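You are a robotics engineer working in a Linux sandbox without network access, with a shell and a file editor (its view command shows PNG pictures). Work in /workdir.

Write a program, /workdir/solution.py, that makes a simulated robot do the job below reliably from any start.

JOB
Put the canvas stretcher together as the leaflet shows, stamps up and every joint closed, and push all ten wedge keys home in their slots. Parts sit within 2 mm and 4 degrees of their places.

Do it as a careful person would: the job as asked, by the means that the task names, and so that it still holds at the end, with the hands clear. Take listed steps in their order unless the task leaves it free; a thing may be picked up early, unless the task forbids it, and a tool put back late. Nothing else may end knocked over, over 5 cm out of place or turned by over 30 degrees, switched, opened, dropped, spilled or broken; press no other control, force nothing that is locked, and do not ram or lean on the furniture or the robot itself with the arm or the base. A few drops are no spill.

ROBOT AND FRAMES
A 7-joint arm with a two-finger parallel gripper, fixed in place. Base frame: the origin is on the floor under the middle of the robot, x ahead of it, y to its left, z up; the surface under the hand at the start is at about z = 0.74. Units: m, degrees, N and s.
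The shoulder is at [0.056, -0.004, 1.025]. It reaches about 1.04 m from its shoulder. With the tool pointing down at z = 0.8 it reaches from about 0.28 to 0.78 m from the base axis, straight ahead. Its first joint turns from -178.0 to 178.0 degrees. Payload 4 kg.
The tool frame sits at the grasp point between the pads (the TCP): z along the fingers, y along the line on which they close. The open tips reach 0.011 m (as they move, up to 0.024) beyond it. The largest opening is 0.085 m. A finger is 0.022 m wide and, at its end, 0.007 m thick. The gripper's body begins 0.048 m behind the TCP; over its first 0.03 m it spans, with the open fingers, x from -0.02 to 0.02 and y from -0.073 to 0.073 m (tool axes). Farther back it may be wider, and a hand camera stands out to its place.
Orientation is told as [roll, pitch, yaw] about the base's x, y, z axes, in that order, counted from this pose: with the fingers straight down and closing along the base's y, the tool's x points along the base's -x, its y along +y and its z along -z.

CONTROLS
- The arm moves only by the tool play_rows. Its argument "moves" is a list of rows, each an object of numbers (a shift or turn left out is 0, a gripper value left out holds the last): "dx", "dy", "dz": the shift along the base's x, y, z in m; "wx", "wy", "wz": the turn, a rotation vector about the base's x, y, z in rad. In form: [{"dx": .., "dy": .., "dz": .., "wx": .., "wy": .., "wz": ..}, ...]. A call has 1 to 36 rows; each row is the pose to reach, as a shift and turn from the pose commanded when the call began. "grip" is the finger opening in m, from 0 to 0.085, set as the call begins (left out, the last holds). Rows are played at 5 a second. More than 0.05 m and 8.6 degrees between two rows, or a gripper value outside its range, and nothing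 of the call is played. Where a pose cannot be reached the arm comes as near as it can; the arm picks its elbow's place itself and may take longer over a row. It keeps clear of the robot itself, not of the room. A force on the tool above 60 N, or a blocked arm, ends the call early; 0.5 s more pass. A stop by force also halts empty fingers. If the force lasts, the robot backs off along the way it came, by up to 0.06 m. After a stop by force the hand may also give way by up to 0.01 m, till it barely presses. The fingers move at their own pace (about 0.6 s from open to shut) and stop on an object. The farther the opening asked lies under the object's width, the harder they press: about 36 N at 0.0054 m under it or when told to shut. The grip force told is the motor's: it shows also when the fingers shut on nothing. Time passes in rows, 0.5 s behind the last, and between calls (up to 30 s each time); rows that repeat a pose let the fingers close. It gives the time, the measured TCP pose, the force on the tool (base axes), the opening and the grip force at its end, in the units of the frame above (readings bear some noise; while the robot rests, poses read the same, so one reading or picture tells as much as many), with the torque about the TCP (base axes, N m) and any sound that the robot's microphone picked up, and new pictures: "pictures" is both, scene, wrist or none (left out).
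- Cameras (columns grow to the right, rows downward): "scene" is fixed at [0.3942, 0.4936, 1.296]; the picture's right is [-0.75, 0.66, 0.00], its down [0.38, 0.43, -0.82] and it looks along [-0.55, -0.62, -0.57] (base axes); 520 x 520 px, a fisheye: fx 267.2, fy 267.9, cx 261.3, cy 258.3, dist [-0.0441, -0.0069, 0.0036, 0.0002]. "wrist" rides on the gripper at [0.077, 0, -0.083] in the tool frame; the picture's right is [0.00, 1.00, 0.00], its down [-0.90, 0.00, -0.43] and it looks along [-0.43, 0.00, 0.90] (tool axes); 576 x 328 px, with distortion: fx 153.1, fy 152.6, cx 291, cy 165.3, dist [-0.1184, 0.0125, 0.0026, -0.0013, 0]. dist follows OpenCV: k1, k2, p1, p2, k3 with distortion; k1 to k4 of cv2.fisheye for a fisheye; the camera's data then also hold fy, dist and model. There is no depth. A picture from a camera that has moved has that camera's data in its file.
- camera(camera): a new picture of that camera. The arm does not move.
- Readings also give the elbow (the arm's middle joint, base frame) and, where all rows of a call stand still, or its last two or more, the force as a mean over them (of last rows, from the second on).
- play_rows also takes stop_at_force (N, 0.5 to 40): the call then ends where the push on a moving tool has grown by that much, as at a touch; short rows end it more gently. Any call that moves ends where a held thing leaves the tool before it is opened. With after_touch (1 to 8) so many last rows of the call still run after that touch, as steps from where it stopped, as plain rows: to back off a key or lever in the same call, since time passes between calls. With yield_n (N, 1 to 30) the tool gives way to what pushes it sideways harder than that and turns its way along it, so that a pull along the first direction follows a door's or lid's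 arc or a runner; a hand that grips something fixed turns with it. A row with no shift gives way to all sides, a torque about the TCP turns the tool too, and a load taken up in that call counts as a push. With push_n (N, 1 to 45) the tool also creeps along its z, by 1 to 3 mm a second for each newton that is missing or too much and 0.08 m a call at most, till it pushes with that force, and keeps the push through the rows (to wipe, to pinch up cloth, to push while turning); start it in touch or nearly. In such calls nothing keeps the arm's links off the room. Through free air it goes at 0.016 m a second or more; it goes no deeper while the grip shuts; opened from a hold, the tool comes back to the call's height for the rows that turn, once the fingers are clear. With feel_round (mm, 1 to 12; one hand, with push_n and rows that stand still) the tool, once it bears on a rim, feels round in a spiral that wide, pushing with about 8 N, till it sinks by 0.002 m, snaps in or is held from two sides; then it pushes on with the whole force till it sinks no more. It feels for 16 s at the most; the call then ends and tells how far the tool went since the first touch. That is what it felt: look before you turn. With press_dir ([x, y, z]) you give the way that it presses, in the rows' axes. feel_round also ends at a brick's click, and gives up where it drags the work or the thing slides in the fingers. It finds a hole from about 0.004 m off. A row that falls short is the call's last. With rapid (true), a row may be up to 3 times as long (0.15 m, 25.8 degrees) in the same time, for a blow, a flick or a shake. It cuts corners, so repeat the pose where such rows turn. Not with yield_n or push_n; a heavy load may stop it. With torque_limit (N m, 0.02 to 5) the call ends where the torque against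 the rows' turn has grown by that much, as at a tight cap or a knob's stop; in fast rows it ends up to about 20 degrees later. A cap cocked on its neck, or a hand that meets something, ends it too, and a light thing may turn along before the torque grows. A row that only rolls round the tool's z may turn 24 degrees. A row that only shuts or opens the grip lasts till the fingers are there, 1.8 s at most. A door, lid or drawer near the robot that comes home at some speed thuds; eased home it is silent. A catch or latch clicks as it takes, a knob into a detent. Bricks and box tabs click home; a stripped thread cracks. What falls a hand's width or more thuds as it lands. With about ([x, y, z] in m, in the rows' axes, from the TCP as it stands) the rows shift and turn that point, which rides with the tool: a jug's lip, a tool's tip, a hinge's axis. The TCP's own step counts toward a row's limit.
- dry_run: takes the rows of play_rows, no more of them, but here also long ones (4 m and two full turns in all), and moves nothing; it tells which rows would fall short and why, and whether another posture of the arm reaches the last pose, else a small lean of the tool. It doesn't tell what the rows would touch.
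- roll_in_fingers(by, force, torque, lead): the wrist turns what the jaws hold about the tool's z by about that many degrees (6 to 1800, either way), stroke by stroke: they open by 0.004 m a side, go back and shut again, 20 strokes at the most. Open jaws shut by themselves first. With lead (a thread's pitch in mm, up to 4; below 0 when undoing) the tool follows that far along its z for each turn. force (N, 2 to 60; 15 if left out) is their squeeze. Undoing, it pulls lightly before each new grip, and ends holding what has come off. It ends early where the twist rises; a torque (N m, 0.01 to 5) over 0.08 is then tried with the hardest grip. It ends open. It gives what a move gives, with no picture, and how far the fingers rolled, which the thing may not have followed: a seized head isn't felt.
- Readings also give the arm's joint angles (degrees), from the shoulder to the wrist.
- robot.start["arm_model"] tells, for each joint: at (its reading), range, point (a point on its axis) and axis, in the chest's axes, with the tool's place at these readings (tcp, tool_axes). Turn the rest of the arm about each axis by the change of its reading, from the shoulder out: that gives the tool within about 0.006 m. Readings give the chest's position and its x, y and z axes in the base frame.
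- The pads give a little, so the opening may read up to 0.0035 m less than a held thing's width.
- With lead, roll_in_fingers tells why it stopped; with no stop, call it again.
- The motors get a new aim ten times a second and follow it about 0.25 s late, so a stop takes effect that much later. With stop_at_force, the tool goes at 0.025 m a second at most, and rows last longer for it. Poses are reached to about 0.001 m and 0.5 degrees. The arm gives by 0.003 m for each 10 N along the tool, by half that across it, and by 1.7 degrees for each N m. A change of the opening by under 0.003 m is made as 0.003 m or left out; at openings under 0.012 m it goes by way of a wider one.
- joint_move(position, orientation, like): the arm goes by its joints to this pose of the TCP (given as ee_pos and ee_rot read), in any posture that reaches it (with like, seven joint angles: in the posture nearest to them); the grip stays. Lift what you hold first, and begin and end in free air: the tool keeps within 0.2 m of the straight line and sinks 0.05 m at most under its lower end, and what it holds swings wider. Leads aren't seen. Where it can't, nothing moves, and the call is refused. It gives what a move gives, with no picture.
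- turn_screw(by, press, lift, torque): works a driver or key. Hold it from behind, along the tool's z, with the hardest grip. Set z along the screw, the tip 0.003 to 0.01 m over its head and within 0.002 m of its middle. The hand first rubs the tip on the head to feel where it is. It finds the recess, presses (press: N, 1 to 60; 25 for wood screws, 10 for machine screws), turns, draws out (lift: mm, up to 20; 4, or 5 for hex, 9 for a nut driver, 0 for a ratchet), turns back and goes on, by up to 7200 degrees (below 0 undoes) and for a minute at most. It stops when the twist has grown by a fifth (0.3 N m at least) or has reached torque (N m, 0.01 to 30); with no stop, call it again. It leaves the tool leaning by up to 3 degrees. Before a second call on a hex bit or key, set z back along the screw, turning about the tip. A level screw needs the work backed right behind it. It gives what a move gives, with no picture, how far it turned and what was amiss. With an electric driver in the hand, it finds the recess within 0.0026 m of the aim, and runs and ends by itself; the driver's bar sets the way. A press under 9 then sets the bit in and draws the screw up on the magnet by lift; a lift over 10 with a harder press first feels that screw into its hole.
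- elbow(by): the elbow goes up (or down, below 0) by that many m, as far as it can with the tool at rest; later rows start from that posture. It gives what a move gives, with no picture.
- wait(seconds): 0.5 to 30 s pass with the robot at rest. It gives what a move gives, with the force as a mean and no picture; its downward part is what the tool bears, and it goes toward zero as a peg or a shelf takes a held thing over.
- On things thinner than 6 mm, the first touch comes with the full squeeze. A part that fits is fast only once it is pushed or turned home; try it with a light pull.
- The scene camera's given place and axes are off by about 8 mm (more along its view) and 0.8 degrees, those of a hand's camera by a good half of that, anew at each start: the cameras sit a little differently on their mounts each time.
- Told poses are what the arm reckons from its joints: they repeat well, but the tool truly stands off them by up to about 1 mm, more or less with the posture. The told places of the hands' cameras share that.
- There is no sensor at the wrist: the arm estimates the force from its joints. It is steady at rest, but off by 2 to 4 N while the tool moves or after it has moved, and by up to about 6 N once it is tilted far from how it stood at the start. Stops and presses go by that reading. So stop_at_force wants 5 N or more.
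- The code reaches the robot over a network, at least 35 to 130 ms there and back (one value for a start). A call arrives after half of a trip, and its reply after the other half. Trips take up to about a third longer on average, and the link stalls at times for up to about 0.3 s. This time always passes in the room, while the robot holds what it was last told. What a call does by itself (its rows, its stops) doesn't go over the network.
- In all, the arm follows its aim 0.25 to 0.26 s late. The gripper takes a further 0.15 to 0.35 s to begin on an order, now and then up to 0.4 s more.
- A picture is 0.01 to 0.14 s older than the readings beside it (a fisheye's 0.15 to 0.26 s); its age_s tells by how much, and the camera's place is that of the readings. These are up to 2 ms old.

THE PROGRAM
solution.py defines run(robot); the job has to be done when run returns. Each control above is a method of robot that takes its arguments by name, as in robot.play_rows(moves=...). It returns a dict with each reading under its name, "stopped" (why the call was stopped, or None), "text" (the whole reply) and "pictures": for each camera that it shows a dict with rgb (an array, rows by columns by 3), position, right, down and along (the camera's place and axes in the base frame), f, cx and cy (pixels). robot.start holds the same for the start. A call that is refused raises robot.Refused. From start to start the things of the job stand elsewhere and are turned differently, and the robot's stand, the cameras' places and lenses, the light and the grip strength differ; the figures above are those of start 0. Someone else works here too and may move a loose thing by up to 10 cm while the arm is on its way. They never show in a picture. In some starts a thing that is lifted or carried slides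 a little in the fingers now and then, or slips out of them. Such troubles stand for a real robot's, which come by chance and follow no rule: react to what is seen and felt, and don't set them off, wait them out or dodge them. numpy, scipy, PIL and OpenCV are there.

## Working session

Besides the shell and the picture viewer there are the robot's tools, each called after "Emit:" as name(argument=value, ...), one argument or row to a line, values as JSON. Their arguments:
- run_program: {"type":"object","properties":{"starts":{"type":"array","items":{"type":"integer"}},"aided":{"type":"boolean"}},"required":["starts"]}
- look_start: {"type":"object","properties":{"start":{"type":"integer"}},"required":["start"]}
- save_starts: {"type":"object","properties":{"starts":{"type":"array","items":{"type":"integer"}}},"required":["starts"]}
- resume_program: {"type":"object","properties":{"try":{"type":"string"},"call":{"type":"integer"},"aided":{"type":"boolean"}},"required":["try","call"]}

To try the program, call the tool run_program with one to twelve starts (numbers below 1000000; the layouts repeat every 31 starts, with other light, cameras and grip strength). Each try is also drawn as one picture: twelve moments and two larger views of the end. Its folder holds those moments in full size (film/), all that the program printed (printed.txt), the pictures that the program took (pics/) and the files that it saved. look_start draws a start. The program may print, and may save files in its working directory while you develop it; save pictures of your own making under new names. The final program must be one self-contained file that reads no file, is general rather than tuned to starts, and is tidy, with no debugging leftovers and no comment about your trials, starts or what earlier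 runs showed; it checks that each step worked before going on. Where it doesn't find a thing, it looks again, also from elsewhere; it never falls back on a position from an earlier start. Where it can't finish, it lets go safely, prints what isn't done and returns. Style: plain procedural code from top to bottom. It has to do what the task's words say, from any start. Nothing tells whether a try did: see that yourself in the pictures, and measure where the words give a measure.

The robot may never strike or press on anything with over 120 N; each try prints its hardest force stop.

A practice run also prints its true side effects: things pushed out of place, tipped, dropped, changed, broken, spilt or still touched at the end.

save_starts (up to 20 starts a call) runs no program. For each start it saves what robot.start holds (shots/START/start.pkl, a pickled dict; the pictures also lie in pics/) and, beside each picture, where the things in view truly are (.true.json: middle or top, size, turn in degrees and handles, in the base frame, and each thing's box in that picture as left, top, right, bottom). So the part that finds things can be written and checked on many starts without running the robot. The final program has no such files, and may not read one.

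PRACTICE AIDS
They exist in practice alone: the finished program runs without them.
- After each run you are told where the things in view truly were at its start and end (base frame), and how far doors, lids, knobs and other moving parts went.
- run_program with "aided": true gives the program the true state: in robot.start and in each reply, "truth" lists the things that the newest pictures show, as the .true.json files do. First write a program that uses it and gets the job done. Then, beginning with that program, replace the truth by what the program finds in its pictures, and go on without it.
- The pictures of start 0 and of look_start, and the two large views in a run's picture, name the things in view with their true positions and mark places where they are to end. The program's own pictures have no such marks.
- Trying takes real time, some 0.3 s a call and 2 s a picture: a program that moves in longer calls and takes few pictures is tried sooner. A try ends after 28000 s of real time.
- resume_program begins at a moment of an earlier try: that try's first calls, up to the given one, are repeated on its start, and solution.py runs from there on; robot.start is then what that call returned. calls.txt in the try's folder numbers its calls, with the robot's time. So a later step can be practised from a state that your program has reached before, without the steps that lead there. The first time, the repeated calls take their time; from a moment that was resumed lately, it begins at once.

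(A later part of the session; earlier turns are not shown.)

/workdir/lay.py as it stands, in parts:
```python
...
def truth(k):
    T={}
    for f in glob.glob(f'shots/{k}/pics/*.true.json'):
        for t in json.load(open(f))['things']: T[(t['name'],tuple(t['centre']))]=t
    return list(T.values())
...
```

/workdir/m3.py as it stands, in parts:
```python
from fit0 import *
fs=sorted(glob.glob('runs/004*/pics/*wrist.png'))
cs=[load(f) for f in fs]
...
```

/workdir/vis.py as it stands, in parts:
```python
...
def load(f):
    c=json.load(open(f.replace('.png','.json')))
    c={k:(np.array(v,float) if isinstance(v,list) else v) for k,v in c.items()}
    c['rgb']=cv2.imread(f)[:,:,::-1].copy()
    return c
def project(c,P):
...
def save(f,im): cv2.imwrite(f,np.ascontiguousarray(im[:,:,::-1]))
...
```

View /workdir/v/a.png

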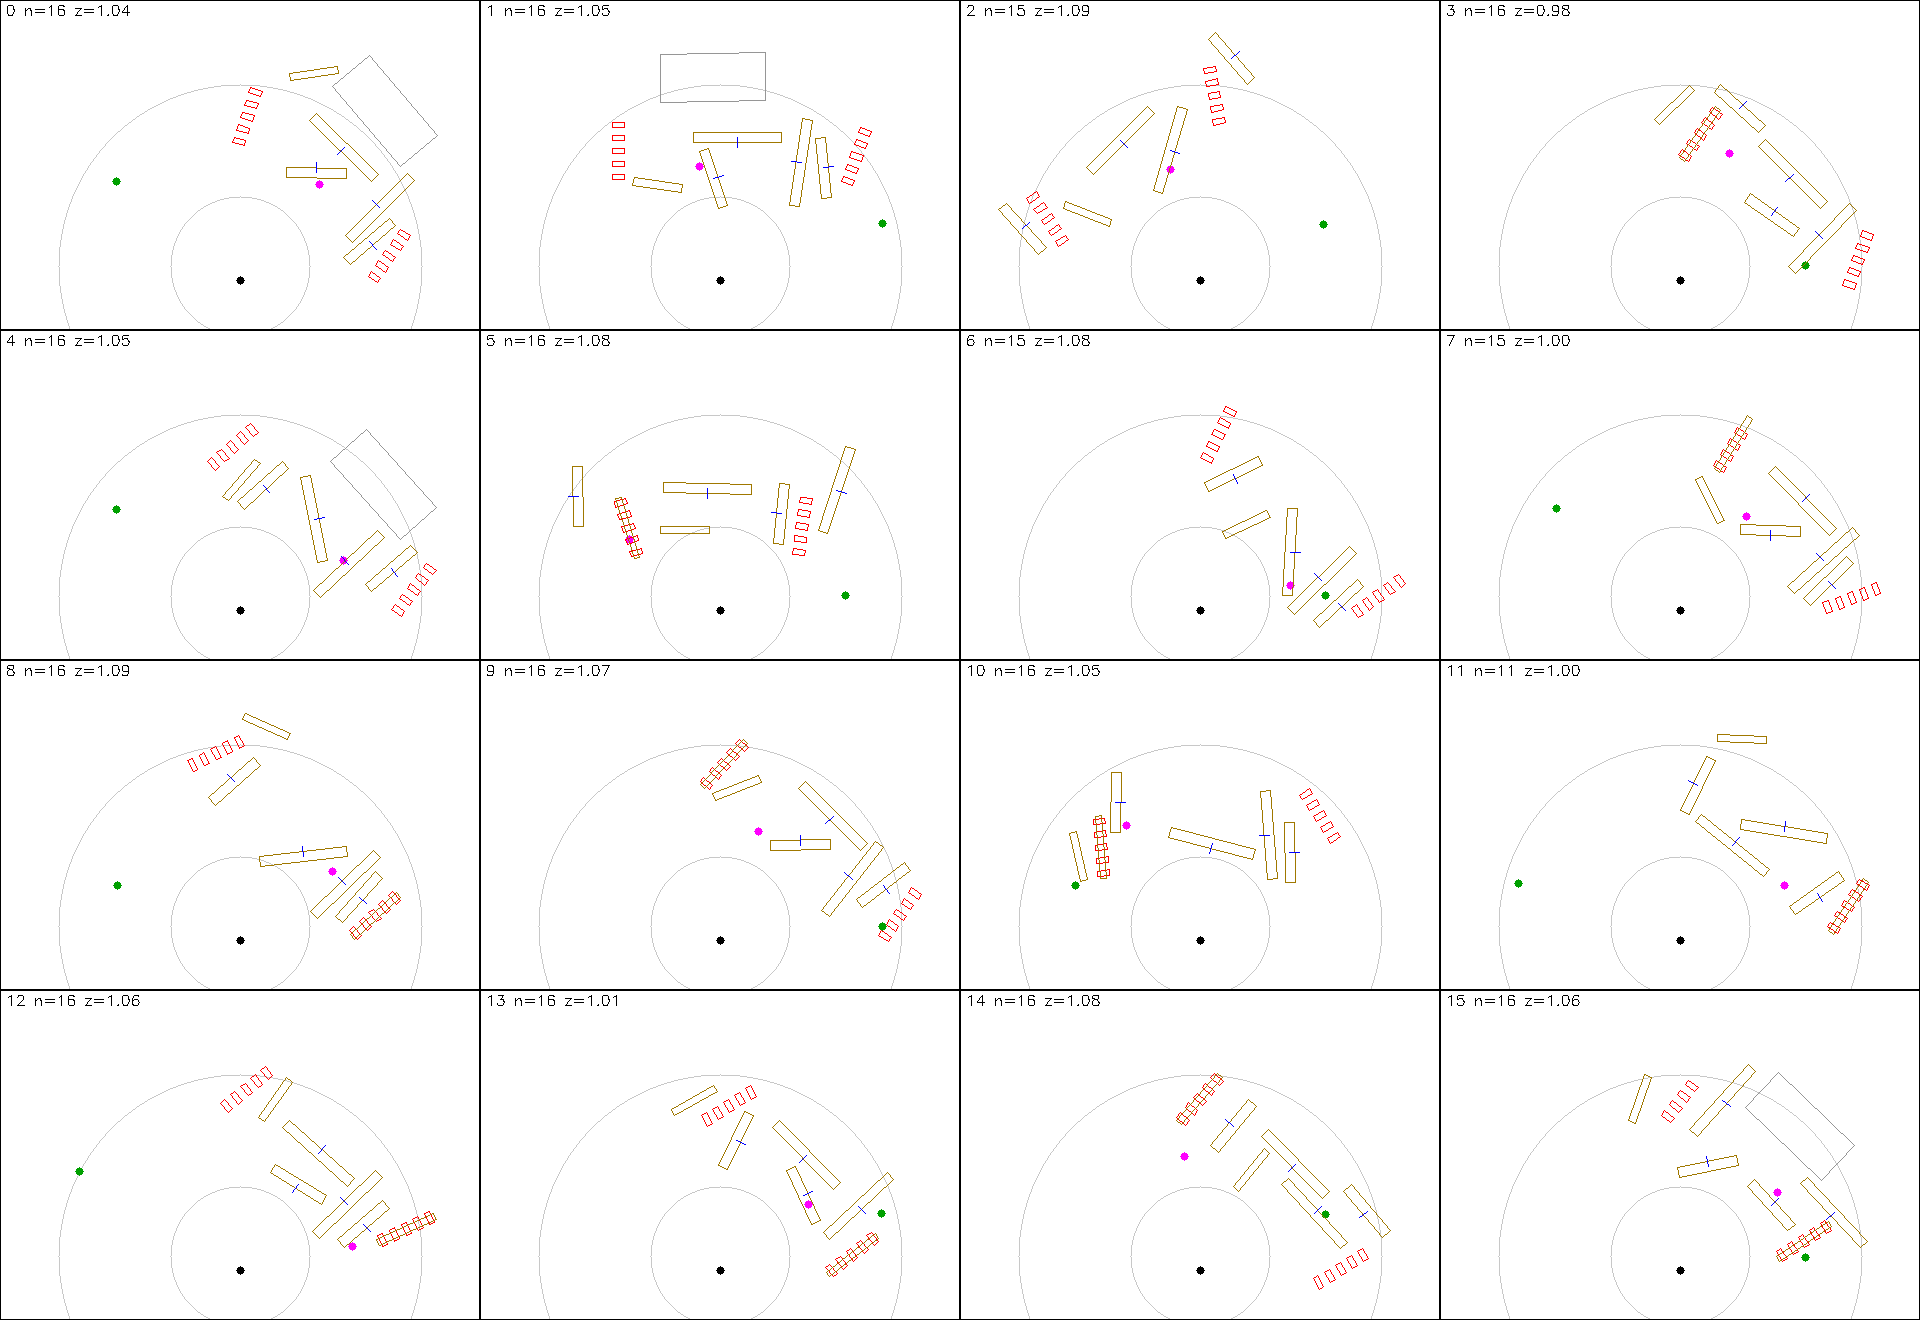

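```bash
cd /workdir; cat > kin.py <<'E'
import pickle,numpy as np
from scipy.spatial.transform import Rotation as Rot
from scipy.optimize import least_squares
s=pickle.load(open('shots/0/start.pkl','rb')); M=s['arm_model']
if __name__=='__main__':
    print(M); print(s['text'])
E
python kin.py
python - <<'E'
import sys; sys.path.insert(0,'/workdir')
import os; os.chdir('/workdir')
from lay import *
for k in range(16):
    for t in truth(k):
        if t['name'].startswith('long') and abs((t['yaw']+22.5)%45-22.5)<4:
            a=np.radians(t['yaw']);ex=np.array([np.cos(a),np.sin(a)]);ey=np.array([-ex[1],ex[0]]);c=np.array(t['centre'][:2])-[0.056,0]
            print(k,t['centre'],t['yaw'],round(c@ey,3),round(c@ex,3))
E
```

```text
{'at': [-43.03, 20.34, 2.67, 82.97, -1.02, 76.72, -134.28], 'range': [[-175.0, 175.0], [-126.0, 126.0], [-175.0, 175.0], [2.0, 145.0], [-175.0, 175.0], [-117.0, 117.0], [-175.0, 175.0]], 'point': [[0.06, 0.0, -0.1284], [0.0563, -0.0039, 0.0], [0.1054, -0.0585, 0.1973], [0.1635, -0.1039, 0.3944], [0.3095, -0.2448, 0.3464], [0.3816, -0.3185, 0.322], [0.3818, -0.3182, 0.1546]], 'axis': [[0.0, 0.0, 1.0], [0.6824, 0.731, 0.0], [-0.2541, 0.2372, -0.9376], [0.7136, 0.7004, -0.0162], [-0.679, 0.6972, 0.2299], [0.7166, 0.6975, 0.0012], [-0.0007, -0.001, 1.0]], 'slides': [False, False, False, False, False, False, False], 'tcp': [0.3819, -0.3181, 0.0125], 'tool_axes': [[-1.0, 0.0009, -0.0007], [0.0009, 1.0, 0.001], [0.0007, 0.001, -1.0]]}
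clock: 0.0
ee_pos: [0.3821, -0.3179, 1.0373]
ee_rot: [0.1, 0.0, 0.0]
contact_force: [0.0, 0.0, 0.0]
moment: [0.0, 0.0, 0.0]
opening: 0.0851
grasp_force: 0.1
joint angles: [-43.0, 20.3, 2.7, 83.0, -1.0, 76.7, -134.3]
elbow: [0.1632, -0.1041, 1.419]
chest position: [-0.0001, 0.0, 1.0248]
chest axes: [[1.0, 0.0002, 0.0], [-0.0002, 1.0, 0.0], [0.0, 0.0, 1.0]]
0 [0.289, -0.559, 0.75] 135.0 0.231 -0.56
0 [0.53, -0.417, 0.75] -135.0 0.63 -0.04
1 [0.57, -0.07, 0.75] -90.0 0.514 0.07
2 [0.558, 0.318, 0.75] -45.0 0.58 0.13
3 [0.166, -0.57, 0.75] 136.0 0.334 -0.475
3 [0.424, -0.452, 0.75] -135.0 0.58 0.059
4 [0.184, -0.435, 0.75] 133.0 0.203 -0.405
5 [0.486, 0.05, 0.75] -91.0 0.429 -0.057
6 [0.118, -0.487, 0.75] 135.0 0.301 -0.388
6 [0.232, -0.361, 0.75] -3.0 -0.351 0.195
7 [0.197, -0.574, 0.75] 132.0 0.279 -0.521
7 [0.436, -0.49, 0.75] 44.0 -0.616 -0.067
8 [0.223, -0.423, 0.75] 134.0 0.174 -0.42
9 [0.495, -0.452, 0.75] -135.0 0.63 0.009
12 [0.261, -0.429, 0.75] 134.0 0.151 -0.451
12 [0.467, -0.314, 0.75] 48.0 -0.516 0.042
13 [0.256, -0.554, 0.75] -47.0 -0.232 0.542
13 [0.46, -0.346, 0.75] -135.0 0.53 -0.041
14 [0.226, -0.458, 0.75] 43.0 -0.451 -0.188
14 [0.424, -0.382, 0.75] -135.0 0.53 0.01
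15 [0.23, -0.616, 0.75] -137.0 0.569 0.293
15 [0.679, -0.171, 0.75] -42.0 0.29 0.577
```

```bash
cd /workdir; cat > solution.py <<'E'
import numpy as np, cv2, json
from scipy.spatial.transform import Rotation as Rot
DOWN=np.diag([-1.,1.,-1.]); SH=np.array([0.058,0.0])
def ori(yaw,lean=0): return Rot.from_euler('ZY',[yaw,lean],degrees=True).as_matrix()@DOWN
def toolR(r): return Rot.from_euler('xyz',r['ee_rot'],degrees=True).as_matrix()@DOWN
def run(robot):
    r=robot.start
    az0=np.degrees(np.arctan2(r['ee_pos'][1],r['ee_pos'][0]-SH[0]))
    azs=[-75,-45,-15,15,45,75]
    if az0>0: azs=azs[::-1]
    T={}
    for rad,lean,order in ((0.40,0,azs),(0.55,20,azs[::-1])):
        for az in order:
            a=np.radians(az); p=[SH[0]+rad*np.cos(a),rad*np.sin(a),1.07]
            R=ori(az+180,lean)
            e=Rot.from_matrix(R@DOWN).as_euler('xyz',degrees=True)
            try:
                r=robot.joint_move(position=[float(x) for x in p],orientation=[float(x) for x in e],like=[az,15,0,90,0,75,0])
            except robot.Refused as x:
                print('refused',az,x); continue
            r=robot.camera(camera='wrist')
            print(az,r.get('clock'),r.get('ee_pos'),r.get('ee_rot'),r.get('joint angles'),np.round(r['pictures']['wrist']['along'],2),r.get('stopped'))
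            for t in r.get('truth',[]): T[t['name']+str(t['centre'])]=t
    json.dump(list(T.values()),open('truth.json','w'))
E
```

```text
(no output)
```

Emit:
run_program(
  starts=[5],
  aided=true,
)

```text
start 5: the program ran to its end; ended at 31 s after 24 calls; force stops 0; side effects: none; picture: runs/012_start5/film.png
truly, at the start (base frame, m): short stretcher bar middle [0.454, 0.568, 0.75], turned -179.0 degrees; short stretcher bar middle [0.385, -0.245, 0.75], turned 174.0 degrees; crossbar middle [0.321, 0.14, 0.75], turned 90.0 degrees; long stretcher bar middle [0.48, -0.467, 0.75], turned -18.0 degrees; wedge key middle [0.23, 0.335, 0.751], turned -163.0 degrees; wedge key middle [0.231, -0.315, 0.751], turned -8.0 degrees; wedge key middle [0.28, 0.351, 0.751], turned -163.0 degrees; wedge key middle [0.283, -0.322, 0.751], turned -8.0 degrees; wedge key middle [0.329, 0.366, 0.751], turned -163.0 degrees; wedge key middle [0.334, -0.329, 0.751], turned -8.0 degrees; wedge key middle [0.379, 0.382, 0.751], turned -163.0 degrees; wedge key middle [0.386, -0.336, 0.751], turned -8.0 degrees; wedge key middle [0.429, 0.397, 0.751], turned -163.0 degrees; wedge key middle [0.437, -0.343, 0.751], turned -8.0 degrees; long stretcher bar middle [0.486, 0.05, 0.75], turned -91.0 degrees; key rest middle [0.328, 0.369, 0.744], turned -73.0 degrees
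truly, at the end (base frame, m): short stretcher bar middle [0.454, 0.568, 0.75], turned -179.0 degrees; short stretcher bar middle [0.385, -0.245, 0.75], turned 174.0 degrees; crossbar middle [0.321, 0.14, 0.75], turned 90.0 degrees; long stretcher bar middle [0.48, -0.467, 0.75], turned -18.0 degrees; wedge key middle [0.23, 0.335, 0.751], turned -163.0 degrees; wedge key middle [0.231, -0.315, 0.751], turned -8.0 degrees; wedge key middle [0.28, 0.351, 0.751], turned -163.0 degrees; wedge key middle [0.283, -0.322, 0.751], turned -8.0 degrees; wedge key middle [0.329, 0.366, 0.751], turned -163.0 degrees; wedge key middle [0.334, -0.329, 0.751], turned -8.0 degrees; wedge key middle [0.379, 0.382, 0.751], turned -163.0 degrees; wedge key middle [0.386, -0.336, 0.751], turned -8.0 degrees; wedge key middle [0.429, 0.397, 0.751], turned -163.0 degrees; wedge key middle [0.437, -0.343, 0.751], turned -8.0 degrees; long stretcher bar middle [0.486, 0.05, 0.75], turned -91.0 degrees; key rest middle [0.328, 0.369, 0.744], turned -73.0 degrees
75 None None None None [-0.11 -0.42 -0.9 ] None
45 None None None None [-0.31 -0.3  -0.9 ] None
15 None None None None [-0.42 -0.11 -0.9 ] None
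-15 None None None None [-0.42  0.11 -0.9 ] None
-45 None None None None [-0.31  0.3  -0.9 ] None
-75 None None None None [-0.11  0.42 -0.9 ] None
-75 None None None None [-0.03  0.1  -0.99] None
-45 None None None None [-0.07  0.07 -1.  ] None
-15 None None None None [-0.09  0.02 -1.  ] None
15 None None None None [-0.09 -0.02 -1.  ] None
45 None None None None [-0.07 -0.06 -1.  ] None
75 None None None None [-0.02 -0.09 -1.  ] None
```

Emit:
run_program(
  starts=[0,2,3,4,6,8,10,11,14,15],
  aided=true,
)

```text
start 0: the program ran to its end; ended at 34 s after 24 calls; force stops 0; side effects: none; picture: runs/013_start0/film.png
truly, at the start (base frame, m): short stretcher bar middle [0.429, -0.307, 0.75], turned 89.0 degrees; short stretcher bar middle [0.154, -0.519, 0.75], turned -49.0 degrees; crossbar middle [0.826, -0.296, 0.75], turned -82.0 degrees; long stretcher bar middle [0.289, -0.559, 0.75], turned 135.0 degrees; wedge key middle [0.554, 0.003, 0.751], turned 162.0 degrees; wedge key middle [0.011, -0.538, 0.751], turned -35.0 degrees; wedge key middle [0.603, -0.013, 0.751], turned 162.0 degrees; wedge key middle [0.054, -0.567, 0.751], turned -35.0 degrees; wedge key middle [0.653, -0.03, 0.751], turned 162.0 degrees; wedge key middle [0.096, -0.597, 0.751], turned -35.0 degrees; wedge key middle [0.702, -0.046, 0.751], turned 162.0 degrees; wedge key middle [0.139, -0.627, 0.751], turned -35.0 degrees; wedge key middle [0.752, -0.062, 0.751], turned 162.0 degrees; wedge key middle [0.181, -0.657, 0.751], turned -35.0 degrees; long stretcher bar middle [0.53, -0.417, 0.75], turned -135.0 degrees; leaflet middle [0.677, -0.58, 0.873], turned -140.0 degrees
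truly, at the end (base frame, m): short stretcher bar middle [0.429, -0.307, 0.75], turned 89.0 degrees; short stretcher bar middle [0.154, -0.519, 0.75], turned -49.0 degrees; crossbar middle [0.826, -0.296, 0.75], turned -82.0 degrees; long stretcher bar middle [0.289, -0.559, 0.75], turned 135.0 degrees; wedge key middle [0.554, 0.003, 0.751], turned 162.0 degrees; wedge key middle [0.011, -0.538, 0.751], turned -35.0 degrees; wedge key middle [0.603, -0.013, 0.751], turned 162.0 degrees; wedge key middle [0.054, -0.567, 0.751], turned -35.0 degrees; wedge key middle [0.653, -0.03, 0.751], turned 162.0 degrees; wedge key middle [0.096, -0.597, 0.751], turned -35.0 degrees; wedge key middle [0.702, -0.046, 0.751], turned 162.0 degrees; wedge key middle [0.139, -0.627, 0.751], turned -35.0 degrees; wedge key middle [0.752, -0.062, 0.751], turned 162.0 degrees; wedge key middle [0.181, -0.657, 0.751], turned -35.0 degrees; long stretcher bar middle [0.53, -0.417, 0.75], turned -135.0 degrees; key rest middle [0.095, -0.599, 0.744], turned -125.0 degrees
-75 None None None None [-0.11  0.41 -0.9 ] None
-45 None None None None [-0.31  0.31 -0.9 ] None
-15 None None None None [-0.42  0.11 -0.9 ] None
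15 None None None None [-0.42 -0.11 -0.9 ] None
45 None None None None [-0.31 -0.31 -0.9 ] None
75 None None None None [-0.11 -0.41 -0.9 ] None
75 None None None None [-0.03 -0.1  -0.99] None
45 None None None None [-0.07 -0.07 -1.  ] None
15 None None None None [-0.09 -0.03 -1.  ] None
-15 None None None None [-0.09  0.03 -1.  ] None
-45 None None None None [-0.07  0.07 -1.  ] None
-75 None None None None [-0.03  0.09 -1.  ] None

start 2: the program ran to its end; ended at 35 s after 24 calls; force stops 0; side effects: none; picture: runs/013_start2/film.png
truly, at the start (base frame, m): short stretcher bar middle [0.205, 0.71, 0.75], turned 42.0 degrees; short stretcher bar middle [0.886, -0.126, 0.75], turned 41.0 degrees; crossbar middle [0.265, 0.45, 0.75], turned 69.0 degrees; long stretcher bar middle [0.519, 0.119, 0.75], turned -16.0 degrees; wedge key middle [0.157, 0.551, 0.751], turned -146.0 degrees; wedge key middle [0.635, -0.077, 0.751], turned 11.0 degrees; wedge key middle [0.2, 0.58, 0.751], turned -146.0 degrees; wedge key middle [0.687, -0.068, 0.751], turned 11.0 degrees; wedge key middle [0.244, 0.609, 0.751], turned -146.0 degrees; wedge key middle [0.738, -0.058, 0.751], turned 11.0 degrees; wedge key middle [0.287, 0.638, 0.751], turned -146.0 degrees; wedge key middle [0.789, -0.048, 0.751], turned 11.0 degrees; wedge key middle [0.33, 0.667, 0.751], turned -146.0 degrees; wedge key middle [0.84, -0.039, 0.751], turned 11.0 degrees; long stretcher bar middle [0.558, 0.318, 0.75], turned -45.0 degrees
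truly, at the end (base frame, m): short stretcher bar middle [0.205, 0.71, 0.75], turned 42.0 degrees; short stretcher bar middle [0.886, -0.126, 0.75], turned 41.0 degrees; crossbar middle [0.265, 0.45, 0.75], turned 69.0 degrees; long stretcher bar middle [0.519, 0.119, 0.75], turned -16.0 degrees; wedge key middle [0.157, 0.551, 0.751], turned -146.0 degrees; wedge key middle [0.635, -0.077, 0.751], turned 11.0 degrees; wedge key middle [0.2, 0.58, 0.751], turned -146.0 degrees; wedge key middle [0.687, -0.068, 0.751], turned 11.0 degrees; wedge key middle [0.244, 0.609, 0.751], turned -146.0 degrees; wedge key middle [0.738, -0.058, 0.751], turned 11.0 degrees; wedge key middle [0.287, 0.638, 0.751], turned -146.0 degrees; wedge key middle [0.789, -0.048, 0.751], turned 11.0 degrees; wedge key middle [0.33, 0.667, 0.751], turned -146.0 degrees; wedge key middle [0.84, -0.039, 0.751], turned 11.0 degrees; long stretcher bar middle [0.558, 0.318, 0.75], turned -45.0 degrees; key rest middle [0.242, 0.611, 0.744], turned -56.0 degrees
75 None None None None [-0.11 -0.42 -0.9 ] None
45 None None None None [-0.3 -0.3 -0.9] None
15 None None None None [-0.42 -0.11 -0.9 ] None
-15 None None None None [-0.42  0.11 -0.9 ] None
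-45 None None None None [-0.3   0.31 -0.9 ] None
-75 None None None None [-0.11  0.42 -0.9 ] None
-75 None None None None [-0.03  0.09 -1.  ] None
-45 None None None None [-0.07  0.06 -1.  ] None
-15 None None None None [-0.1   0.03 -1.  ] None
15 None None None None [-0.1  -0.03 -1.  ] None
45 None None None None [-0.07 -0.07 -1.  ] None
75 None None None None [-0.02 -0.09 -1.  ] None

start 3: the program ran to its end; ended at 34 s after 24 calls; force stops 0; side effects: none; picture: runs/013_start3/film.png
truly, at the start (base frame, m): short stretcher bar middle [0.685, -0.239, 0.75], turned 48.0 degrees; short stretcher bar middle [0.259, -0.367, 0.75], turned 55.0 degrees; crossbar middle [0.701, 0.022, 0.75], turned 134.0 degrees; long stretcher bar middle [0.166, -0.57, 0.75], turned 136.0 degrees; wedge key middle [0.498, -0.021, 0.751], turned 144.0 degrees; wedge key middle [-0.018, -0.678, 0.751], turned -20.0 degrees; wedge key middle [0.54, -0.052, 0.751], turned 144.0 degrees; wedge key middle [0.031, -0.695, 0.751], turned -20.0 degrees; wedge key middle [0.583, -0.082, 0.751], turned 144.0 degrees; wedge key middle [0.08, -0.713, 0.751], turned -20.0 degrees; wedge key middle [0.625, -0.113, 0.751], turned 144.0 degrees; wedge key middle [0.129, -0.73, 0.751], turned -20.0 degrees; wedge key middle [0.667, -0.143, 0.751], turned 144.0 degrees; wedge key middle [0.178, -0.747, 0.751], turned -20.0 degrees; long stretcher bar middle [0.424, -0.452, 0.75], turned -135.0 degrees; key rest middle [0.584, -0.08, 0.744], turned -126.0 degrees
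truly, at the end (base frame, m): short stretcher bar middle [0.685, -0.239, 0.75], turned 48.0 degrees; short stretcher bar middle [0.259, -0.367, 0.75], turned 55.0 degrees; crossbar middle [0.701, 0.022, 0.75], turned 134.0 degrees; long stretcher bar middle [0.166, -0.57, 0.75], turned 136.0 degrees; wedge key middle [-0.018, -0.678, 0.751], turned -20.0 degrees; wedge key middle [0.031, -0.695, 0.751], turned -20.0 degrees; wedge key middle [0.08, -0.713, 0.751], turned -20.0 degrees; wedge key middle [0.625, -0.113, 0.751], turned 144.0 degrees; wedge key middle [0.129, -0.73, 0.751], turned -20.0 degrees; wedge key middle [0.667, -0.143, 0.751], turned 144.0 degrees; wedge key middle [0.178, -0.747, 0.751], turned -20.0 degrees; long stretcher bar middle [0.424, -0.452, 0.75], turned -135.0 degrees; key rest middle [0.079, -0.715, 0.744], turned -110.0 degrees
-75 None None None None [-0.11  0.42 -0.9 ] None
-45 None None None None [-0.31  0.3  -0.9 ] None
-15 None None None None [-0.42  0.11 -0.9 ] None
15 None None None None [-0.41 -0.11 -0.9 ] None
45 None None None None [-0.3  -0.3  -0.91] None
75 None None None None [-0.11 -0.42 -0.9 ] None
75 None None None None [-0.02 -0.1  -1.  ] None
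45 None None None None [-0.07 -0.07 -1.  ] None
15 None None None None [-0.09 -0.02 -1.  ] None
-15 None None None None [-0.09  0.03 -1.  ] None
-45 None None None None [-0.07  0.07 -1.  ] None
-75 None None None None [-0.02  0.1  -1.  ] None

start 4: the program ran to its end; ended at 32 s after 24 calls; force stops 0; side effects: none; picture: runs/013_start4/film.png
truly, at the start (base frame, m): short stretcher bar middle [0.499, -0.093, 0.75], turned -48.0 degrees; short stretcher bar middle [0.166, -0.605, 0.75], turned -49.0 degrees; crossbar middle [0.52, -0.005, 0.75], turned -41.0 degrees; long stretcher bar middle [0.184, -0.435, 0.75], turned 133.0 degrees; wedge key middle [0.583, 0.107, 0.751], turned 132.0 degrees; wedge key middle [-0.002, -0.633, 0.751], turned -37.0 degrees; wedge key middle [0.618, 0.068, 0.751], turned 132.0 degrees; wedge key middle [0.04, -0.664, 0.751], turned -37.0 degrees; wedge key middle [0.652, 0.03, 0.751], turned 132.0 degrees; wedge key middle [0.081, -0.696, 0.751], turned -37.0 degrees; wedge key middle [0.687, -0.009, 0.751], turned 132.0 degrees; wedge key middle [0.123, -0.727, 0.751], turned -37.0 degrees; wedge key middle [0.721, -0.048, 0.751], turned 132.0 degrees; wedge key middle [0.164, -0.759, 0.751], turned -37.0 degrees; long stretcher bar middle [0.364, -0.297, 0.75], turned 11.0 degrees; leaflet middle [0.503, -0.573, 0.873], turned -138.0 degrees
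truly, at the end (base frame, m): short stretcher bar middle [0.499, -0.093, 0.75], turned -48.0 degrees; short stretcher bar middle [0.166, -0.605, 0.75], turned -49.0 degrees; crossbar middle [0.52, -0.005, 0.75], turned -41.0 degrees; long stretcher bar middle [0.184, -0.435, 0.75], turned 133.0 degrees; wedge key middle [0.583, 0.107, 0.751], turned 132.0 degrees; wedge key middle [-0.002, -0.633, 0.751], turned -37.0 degrees; wedge key middle [0.618, 0.068, 0.751], turned 132.0 degrees; wedge key middle [0.04, -0.664, 0.751], turned -37.0 degrees; wedge key middle [0.652, 0.03, 0.751], turned 132.0 degrees; wedge key middle [0.081, -0.696, 0.751], turned -37.0 degrees; wedge key middle [0.687, -0.009, 0.751], turned 132.0 degrees; wedge key middle [0.123, -0.727, 0.751], turned -37.0 degrees; wedge key middle [0.721, -0.048, 0.751], turned 132.0 degrees; wedge key middle [0.164, -0.759, 0.751], turned -37.0 degrees; long stretcher bar middle [0.364, -0.297, 0.75], turned 11.0 degrees; key rest middle [0.08, -0.698, 0.744], turned -127.0 degrees
-75 None None None None [-0.11  0.42 -0.9 ] None
-45 None None None None [-0.3  0.3 -0.9] None
-15 None None None None [-0.42  0.11 -0.9 ] None
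15 None None None None [-0.42 -0.11 -0.9 ] None
45 None None None None [-0.3  -0.31 -0.9 ] None
75 None None None None [-0.11 -0.41 -0.9 ] None
75 None None None None [-0.03 -0.09 -1.  ] None
45 None None None None [-0.07 -0.07 -1.  ] None
15 None None None None [-0.1  -0.02 -1.  ] None
-15 None None None None [-0.1   0.03 -1.  ] None
-45 None None None None [-0.07  0.07 -0.99] None
-75 None None None None [-0.02  0.1  -1.  ] None

start 6: the program ran to its end; ended at 32 s after 24 calls; force stops 0; side effects: none; picture: runs/013_start6/film.png
truly, at the start (base frame, m): short stretcher bar middle [0.544, -0.134, 0.75], turned -65.0 degrees; short stretcher bar middle [0.027, -0.554, 0.75], turned -47.0 degrees; crossbar middle [0.342, -0.185, 0.75], turned -65.0 degrees; long stretcher bar middle [0.118, -0.487, 0.75], turned 135.0 degrees; wedge key middle [0.608, -0.029, 0.751], turned 154.0 degrees; wedge key middle [-0.005, -0.63, 0.751], turned -54.0 degrees; wedge key middle [0.655, -0.052, 0.751], turned 154.0 degrees; wedge key middle [0.025, -0.672, 0.751], turned -54.0 degrees; wedge key middle [0.701, -0.074, 0.751], turned 154.0 degrees; wedge key middle [0.056, -0.714, 0.751], turned -54.0 degrees; wedge key middle [0.748, -0.097, 0.751], turned 154.0 degrees; wedge key middle [0.086, -0.757, 0.751], turned -54.0 degrees; wedge key middle [0.795, -0.12, 0.751], turned 154.0 degrees; wedge key middle [0.117, -0.799, 0.751], turned -54.0 degrees; long stretcher bar middle [0.232, -0.361, 0.75], turned -3.0 degrees
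truly, at the end (base frame, m): short stretcher bar middle [0.544, -0.134, 0.75], turned -65.0 degrees; short stretcher bar middle [0.027, -0.554, 0.75], turned -47.0 degrees; crossbar middle [0.342, -0.185, 0.75], turned -65.0 degrees; long stretcher bar middle [0.118, -0.487, 0.75], turned 135.0 degrees; wedge key middle [-0.005, -0.63, 0.751], turned -54.0 degrees; wedge key middle [0.025, -0.672, 0.751], turned -54.0 degrees; wedge key middle [0.701, -0.074, 0.751], turned 154.0 degrees; wedge key middle [0.056, -0.714, 0.751], turned -54.0 degrees; wedge key middle [0.748, -0.097, 0.751], turned 154.0 degrees; wedge key middle [0.086, -0.757, 0.751], turned -54.0 degrees; wedge key middle [0.795, -0.12, 0.751], turned 154.0 degrees; wedge key middle [0.117, -0.799, 0.751], turned -54.0 degrees; long stretcher bar middle [0.232, -0.361, 0.75], turned -3.0 degrees; leaflet middle [0.468, -0.631, 0.873], turned -134.0 degrees; key rest middle [0.054, -0.716, 0.744], turned -144.0 degrees
-75 None None None None [-0.12  0.42 -0.9 ] None
-45 None None None None [-0.3   0.31 -0.9 ] None
-15 None None None None [-0.42  0.12 -0.9 ] None
15 None None None None [-0.41 -0.11 -0.9 ] None
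45 None None None None [-0.31 -0.3  -0.9 ] None
75 None None None None [-0.11 -0.42 -0.9 ] None
75 None None None None [-0.02 -0.1  -1.  ] None
45 None None None None [-0.07 -0.07 -1.  ] None
15 None None None None [-0.1  -0.02 -1.  ] None
-15 None None None None [-0.1   0.03 -1.  ] None
-45 None None None None [-0.07  0.07 -1.  ] None
-75 None None None None [-0.02  0.09 -1.  ] None

start 8: the program ran to its end; ended at 32 s after 24 calls; force stops 0; side effects: none; picture: runs/013_start8/film.png
truly, at the start (base frame, m): short stretcher bar middle [0.634, 0.022, 0.75], turned 132.0 degrees; short stretcher bar middle [0.171, -0.476, 0.75], turned -42.0 degrees; crossbar middle [0.854, -0.105, 0.75], turned -114.0 degrees; long stretcher bar middle [0.223, -0.423, 0.75], turned 134.0 degrees; wedge key middle [0.7, 0.189, 0.751], turned 117.0 degrees; wedge key middle [0.028, -0.463, 0.751], turned -48.0 degrees; wedge key middle [0.723, 0.143, 0.751], turned 117.0 degrees; wedge key middle [0.063, -0.501, 0.751], turned -48.0 degrees; wedge key middle [0.747, 0.096, 0.751], turned 117.0 degrees; wedge key middle [0.098, -0.54, 0.751], turned -48.0 degrees; wedge key middle [0.77, 0.05, 0.751], turned 117.0 degrees; wedge key middle [0.133, -0.578, 0.751], turned -48.0 degrees; wedge key middle [0.793, 0.003, 0.751], turned 117.0 degrees; wedge key middle [0.168, -0.617, 0.751], turned -48.0 degrees; long stretcher bar middle [0.334, -0.253, 0.75], turned 97.0 degrees; key rest middle [0.096, -0.541, 0.744], turned -138.0 degrees
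truly, at the end (base frame, m): short stretcher bar middle [0.634, 0.022, 0.75], turned 132.0 degrees; short stretcher bar middle [0.171, -0.476, 0.75], turned -42.0 degrees; crossbar middle [0.854, -0.105, 0.75], turned -114.0 degrees; long stretcher bar middle [0.223, -0.423, 0.75], turned 134.0 degrees; wedge key middle [0.7, 0.189, 0.751], turned 117.0 degrees; wedge key middle [0.028, -0.463, 0.751], turned -48.0 degrees; wedge key middle [0.723, 0.143, 0.751], turned 117.0 degrees; wedge key middle [0.063, -0.501, 0.751], turned -48.0 degrees; wedge key middle [0.747, 0.096, 0.751], turned 117.0 degrees; wedge key middle [0.098, -0.54, 0.751], turned -48.0 degrees; wedge key middle [0.77, 0.05, 0.751], turned 117.0 degrees; wedge key middle [0.133, -0.578, 0.751], turned -48.0 degrees; wedge key middle [0.793, 0.003, 0.751], turned 117.0 degrees; wedge key middle [0.168, -0.617, 0.751], turned -48.0 degrees; long stretcher bar middle [0.334, -0.253, 0.75], turned 97.0 degrees; key rest middle [0.096, -0.541, 0.744], turned -138.0 degrees
-75 None None None None [-0.11  0.42 -0.9 ] None
-45 None None None None [-0.31  0.3  -0.9 ] None
-15 None None None None [-0.42  0.11 -0.9 ] None
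15 None None None None [-0.42 -0.11 -0.9 ] None
45 None None None None [-0.31 -0.3  -0.9 ] None
75 None None None None [-0.11 -0.42 -0.9 ] None
75 None None None None [-0.03 -0.09 -1.  ] None
45 None None None None [-0.07 -0.06 -1.  ] None
15 None None None None [-0.09 -0.03 -1.  ] None
-15 None None None None [-0.1   0.03 -1.  ] None
-45 None None None None [-0.07  0.07 -1.  ] None
-75 None None None None [-0.02  0.1  -1.  ] None

start 10: the program ran to its end; ended at 33 s after 24 calls; force stops 0; side effects: none; picture: runs/013_start10/film.png
truly, at the start (base frame, m): short stretcher bar middle [0.55, 0.337, 0.75], turned -1.0 degrees; short stretcher bar middle [0.35, -0.359, 0.75], turned 1.0 degrees; crossbar middle [0.334, 0.486, 0.75], turned 13.0 degrees; long stretcher bar middle [0.42, -0.276, 0.75], turned -175.0 degrees; wedge key middle [0.267, 0.386, 0.751], turned -175.0 degrees; wedge key middle [0.409, -0.537, 0.751], turned 33.0 degrees; wedge key middle [0.319, 0.39, 0.751], turned -175.0 degrees; wedge key middle [0.452, -0.508, 0.751], turned 33.0 degrees; wedge key middle [0.371, 0.395, 0.751], turned -175.0 degrees; wedge key middle [0.496, -0.48, 0.751], turned 33.0 degrees; wedge key middle [0.423, 0.399, 0.751], turned -175.0 degrees; wedge key middle [0.54, -0.452, 0.751], turned 33.0 degrees; wedge key middle [0.474, 0.403, 0.751], turned -175.0 degrees; wedge key middle [0.583, -0.424, 0.751], turned 33.0 degrees; long stretcher bar middle [0.386, -0.048, 0.75], turned -105.0 degrees; key rest middle [0.371, 0.397, 0.744], turned -85.0 degrees
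truly, at the end (base frame, m): short stretcher bar middle [0.55, 0.337, 0.75], turned -1.0 degrees; short stretcher bar middle [0.35, -0.359, 0.75], turned 1.0 degrees; crossbar middle [0.334, 0.486, 0.75], turned 13.0 degrees; long stretcher bar middle [0.42, -0.276, 0.75], turned -175.0 degrees; wedge key middle [0.267, 0.386, 0.751], turned -175.0 degrees; wedge key middle [0.409, -0.537, 0.751], turned 33.0 degrees; wedge key middle [0.319, 0.39, 0.751], turned -175.0 degrees; wedge key middle [0.452, -0.508, 0.751], turned 33.0 degrees; wedge key middle [0.371, 0.395, 0.751], turned -175.0 degrees; wedge key middle [0.496, -0.48, 0.751], turned 33.0 degrees; wedge key middle [0.423, 0.399, 0.751], turned -175.0 degrees; wedge key middle [0.54, -0.452, 0.751], turned 33.0 degrees; wedge key middle [0.474, 0.403, 0.751], turned -175.0 degrees; wedge key middle [0.583, -0.424, 0.751], turned 33.0 degrees; long stretcher bar middle [0.386, -0.048, 0.75], turned -105.0 degrees; key rest middle [0.371, 0.397, 0.744], turned -85.0 degrees
75 None None None None [-0.11 -0.41 -0.9 ] None
45 None None None None [-0.31 -0.3  -0.9 ] None
15 None None None None [-0.42 -0.11 -0.9 ] None
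-15 None None None None [-0.42  0.12 -0.9 ] None
-45 None None None None [-0.3   0.31 -0.9 ] None
-75 None None None None [-0.11  0.41 -0.9 ] None
-75 None None None None [-0.03  0.09 -1.  ] None
-45 None None None None [-0.07  0.07 -1.  ] None
-15 None None None None [-0.09  0.02 -1.  ] None
15 None None None None [-0.09 -0.02 -1.  ] None
45 None None None None [-0.07 -0.07 -1.  ] None
75 None None None None [-0.02 -0.09 -1.  ] None

start 11: the program ran to its end; ended at 31 s after 24 calls; force stops 0; side effects: none; picture: runs/013_start11/film.png
truly, at the start (base frame, m): short stretcher bar middle [0.619, -0.071, 0.75], turned 154.0 degrees; short stretcher bar middle [0.187, -0.548, 0.75], turned -55.0 degrees; crossbar middle [0.804, -0.249, 0.75], turned 88.0 degrees; long stretcher bar middle [0.434, -0.416, 0.75], turned 81.0 degrees; wedge key middle [0.049, -0.615, 0.751], turned -34.0 degrees; wedge key middle [0.092, -0.644, 0.751], turned -34.0 degrees; wedge key middle [0.135, -0.673, 0.751], turned -34.0 degrees; wedge key middle [0.178, -0.702, 0.751], turned -34.0 degrees; wedge key middle [0.221, -0.732, 0.751], turned -34.0 degrees; long stretcher bar middle [0.378, -0.211, 0.75], turned 51.0 degrees; key rest middle [0.134, -0.675, 0.744], turned -124.0 degrees
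truly, at the end (base frame, m): short stretcher bar middle [0.619, -0.071, 0.75], turned 154.0 degrees; short stretcher bar middle [0.187, -0.548, 0.75], turned -55.0 degrees; crossbar middle [0.804, -0.249, 0.75], turned 88.0 degrees; long stretcher bar middle [0.434, -0.416, 0.75], turned 81.0 degrees; wedge key middle [0.049, -0.615, 0.751], turned -34.0 degrees; wedge key middle [0.092, -0.644, 0.751], turned -34.0 degrees; wedge key middle [0.737, 0.014, 0.751], turned 135.0 degrees; wedge key middle [0.135, -0.673, 0.751], turned -34.0 degrees; wedge key middle [0.773, -0.022, 0.751], turned 135.0 degrees; wedge key middle [0.178, -0.702, 0.751], turned -34.0 degrees; wedge key middle [0.81, -0.059, 0.751], turned 135.0 degrees; wedge key middle [0.221, -0.732, 0.751], turned -34.0 degrees; long stretcher bar middle [0.378, -0.211, 0.75], turned 51.0 degrees; key rest middle [0.134, -0.675, 0.744], turned -124.0 degrees
-75 None None None None [-0.11  0.41 -0.9 ] None
-45 None None None None [-0.31  0.31 -0.9 ] None
-15 None None None None [-0.42  0.11 -0.9 ] None
15 None None None None [-0.42 -0.11 -0.9 ] None
45 None None None None [-0.31 -0.31 -0.9 ] None
75 None None None None [-0.11 -0.41 -0.9 ] None
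75 None None None None [-0.03 -0.09 -1.  ] None
45 None None None None [-0.07 -0.07 -1.  ] None
15 None None None None [-0.1  -0.02 -1.  ] None
-15 None None None None [-0.09  0.02 -1.  ] None
-45 None None None None [-0.07  0.07 -1.  ] None
-75 None None None None [-0.03  0.09 -1.  ] None

start 14: the program ran to its end; ended at 34 s after 24 calls; force stops 0; side effects: none; picture: runs/013_start14/film.png
truly, at the start (base frame, m): short stretcher bar middle [0.576, -0.134, 0.75], turned 140.0 degrees; short stretcher bar middle [0.236, -0.668, 0.75], turned -140.0 degrees; crossbar middle [0.401, -0.206, 0.75], turned -39.0 degrees; long stretcher bar middle [0.226, -0.458, 0.75], turned 43.0 degrees; wedge key middle [0.604, 0.068, 0.751], turned 139.0 degrees; wedge key middle [-0.05, -0.474, 0.751], turned -59.0 degrees; wedge key middle [0.644, 0.034, 0.751], turned 139.0 degrees; wedge key middle [-0.023, -0.519, 0.751], turned -59.0 degrees; wedge key middle [0.683, 0.0, 0.751], turned 139.0 degrees; wedge key middle [0.004, -0.563, 0.751], turned -59.0 degrees; wedge key middle [0.722, -0.034, 0.751], turned 139.0 degrees; wedge key middle [0.032, -0.607, 0.751], turned -59.0 degrees; wedge key middle [0.761, -0.068, 0.751], turned 139.0 degrees; wedge key middle [0.059, -0.652, 0.751], turned -59.0 degrees; long stretcher bar middle [0.424, -0.382, 0.75], turned -135.0 degrees; key rest middle [0.684, 0.002, 0.744], turned -131.0 degrees
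truly, at the end (base frame, m): short stretcher bar middle [0.576, -0.134, 0.75], turned 140.0 degrees; short stretcher bar middle [0.236, -0.668, 0.75], turned -140.0 degrees; crossbar middle [0.401, -0.206, 0.75], turned -39.0 degrees; long stretcher bar middle [0.226, -0.458, 0.75], turned 43.0 degrees; wedge key middle [0.604, 0.068, 0.751], turned 139.0 degrees; wedge key middle [-0.05, -0.474, 0.751], turned -59.0 degrees; wedge key middle [0.644, 0.034, 0.751], turned 139.0 degrees; wedge key middle [-0.023, -0.519, 0.751], turned -59.0 degrees; wedge key middle [0.683, 0.0, 0.751], turned 139.0 degrees; wedge key middle [0.004, -0.563, 0.751], turned -59.0 degrees; wedge key middle [0.722, -0.034, 0.751], turned 139.0 degrees; wedge key middle [0.032, -0.607, 0.751], turned -59.0 degrees; wedge key middle [0.761, -0.068, 0.751], turned 139.0 degrees; wedge key middle [0.059, -0.652, 0.751], turned -59.0 degrees; long stretcher bar middle [0.424, -0.382, 0.75], turned -135.0 degrees
75 None None None None [-0.11 -0.42 -0.9 ] None
45 None None None None [-0.31 -0.3  -0.9 ] None
15 None None None None [-0.42 -0.11 -0.9 ] None
-15 None None None None [-0.42  0.11 -0.9 ] None
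-45 None None None None [-0.31  0.3  -0.9 ] None
-75 None None None None [-0.11  0.41 -0.9 ] None
-75 None None None None [-0.02  0.1  -1.  ] None
-45 None None None None [-0.07  0.07 -1.  ] None
-15 None None None None [-0.09  0.03 -1.  ] None
15 None None None None [-0.1  -0.03 -1.  ] None
45 None None None None [-0.06 -0.07 -1.  ] None
75 None None None None [-0.02 -0.09 -1.  ] None

start 15: the program ran to its end; ended at 32 s after 24 calls; force stops 0; side effects: none; picture: runs/013_start15/film.png
truly, at the start (base frame, m): short stretcher bar middle [0.414, -0.112, 0.75], turned 101.0 degrees; short stretcher bar middle [0.259, -0.365, 0.75], turned 42.0 degrees; crossbar middle [0.683, 0.16, 0.75], turned -20.0 degrees; long stretcher bar middle [0.23, -0.616, 0.75], turned -137.0 degrees; wedge key middle [0.613, 0.049, 0.751], turned 142.0 degrees; wedge key middle [0.06, -0.407, 0.751], turned -57.0 degrees; wedge key middle [0.654, 0.017, 0.751], turned 142.0 degrees; wedge key middle [0.088, -0.451, 0.751], turned -57.0 degrees; wedge key middle [0.695, -0.015, 0.751], turned 142.0 degrees; wedge key middle [0.116, -0.495, 0.751], turned -57.0 degrees; wedge key middle [0.736, -0.047, 0.751], turned 142.0 degrees; wedge key middle [0.144, -0.539, 0.751], turned -57.0 degrees; wedge key middle [0.172, -0.583, 0.751], turned -57.0 degrees; long stretcher bar middle [0.679, -0.171, 0.75], turned -42.0 degrees; leaflet middle [0.574, -0.48, 0.873], turned -134.0 degrees; key rest middle [0.114, -0.496, 0.744], turned -147.0 degrees
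truly, at the end (base frame, m): short stretcher bar middle [0.414, -0.112, 0.75], turned 101.0 degrees; short stretcher bar middle [0.259, -0.365, 0.75], turned 42.0 degrees; long stretcher bar middle [0.23, -0.616, 0.75], turned -137.0 degrees; wedge key middle [0.06, -0.407, 0.751], turned -57.0 degrees; wedge key middle [0.088, -0.451, 0.751], turned -57.0 degrees; wedge key middle [0.695, -0.015, 0.751], turned 142.0 degrees; wedge key middle [0.116, -0.495, 0.751], turned -57.0 degrees; wedge key middle [0.736, -0.047, 0.751], turned 142.0 degrees; wedge key middle [0.144, -0.539, 0.751], turned -57.0 degrees; wedge key middle [0.777, -0.079, 0.751], turned 142.0 degrees; wedge key middle [0.172, -0.583, 0.751], turned -57.0 degrees; long stretcher bar middle [0.679, -0.171, 0.75], turned -42.0 degrees; key rest middle [0.114, -0.496, 0.744], turned -147.0 degrees; leaflet middle [0.574, -0.48, 0.873], turned -134.0 degrees
-75 None None None None [-0.11  0.42 -0.9 ] None
-45 None None None None [-0.31  0.3  -0.9 ] None
-15 None None None None [-0.42  0.11 -0.9 ] None
15 None None None None [-0.41 -0.11 -0.9 ] None
45 None None None None [-0.31 -0.31 -0.9 ] None
75 None None None None [-0.11 -0.42 -0.9 ] None
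75 None None None None [-0.03 -0.1  -0.99] None
45 None None None None [-0.07 -0.07 -1.  ] None
15 None None None None [-0.1  -0.03 -0.99] None
-15 None None None None [-0.1   0.03 -1.  ] None
-45 None None None None [-0.07  0.06 -1.  ] None
-75 None None None None [-0.02  0.09 -1.  ] None
```

```bash
cd /workdir; ls runs runs/012_start5 runs/012_start5/pics; cat > mos.py <<'E'
from vis import *
import sys
def mosaic(cs,res=0.002,z=0.755):
    xs=np.arange(1.05,-0.2,-res); ys=np.arange(0.95,-0.95,-res)
    P=np.stack([*np.meshgrid(xs,ys,indexing='ij'),np.full((len(xs),len(ys)),z)],-1)
    best=np.zeros(P.shape[:2]); out=np.zeros(P.shape,np.uint8)
    for c in cs:
        m=project(c,P).astype(np.float32); d=P-c['position']
        w=(m[...,0]>3)&(m[...,0]<572)&(m[...,1]>2)&(m[...,1]<180)
        w=w/(d**2).sum(-1)
        im=cv2.remap(c['rgb'],m[...,0],m[...,1],cv2.INTER_LINEAR)
        k=w>best; out[k]=im[k]; best[k]=w[k]
    return out
if __name__=='__main__':
    ims=[]
    for r in sys.argv[1:]:
        d=glob.glob(f'runs/{r}*')[0]
        im=mosaic([load(f) for f in sorted(glob.glob(d+'/pics/*wrist.png'))[1:13]]); cv2.putText(im,d,(5,20),0,0.7,(255,255,0),2); ims.append(im)
    save('v/a.png',np.vstack([np.hstack(ims[i:i+2]) for i in range(0,len(ims),2)]))
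E
python mos.py 012 013 014 015 016 017
```

```text
runs:
002_start1
003_start1
004_start1
005_start1
006_start1
007_start1
008_start1
009_start1
010_start1
011_start1
012_start5
013_start0
013_start10
013_start11
013_start14
013_start15
013_start2
013_start3
013_start4
013_start6
013_start8

runs/012_start5:
calls.txt
film
film.png
pics
printed.txt
solution.py
truth.json

runs/012_start5/pics:
000_scene.json
000_scene.png
000_wrist.json
000_wrist.png
003_wrist.json
003_wrist.png
005_wrist.json
005_wrist.png
007_wrist.json
007_wrist.png
010_wrist.json
010_wrist.png
012_wrist.json
012_wrist.png
014_wrist.json
014_wrist.png
017_wrist.json
017_wrist.png
019_wrist.json
019_wrist.png
021_wrist.json
021_wrist.png
024_wrist.json
024_wrist.png
026_wrist.json
026_wrist.png
028_wrist.json
028_wrist.pngTraceback (most recent call last):
  File "/workdir/mos.py", line 17, in <module>
    d=glob.glob(f'runs/{r}*')[0]
      ~~~~~~~~~~~~~~~~~~~~~~~^^^
IndexError: list index out of range
```

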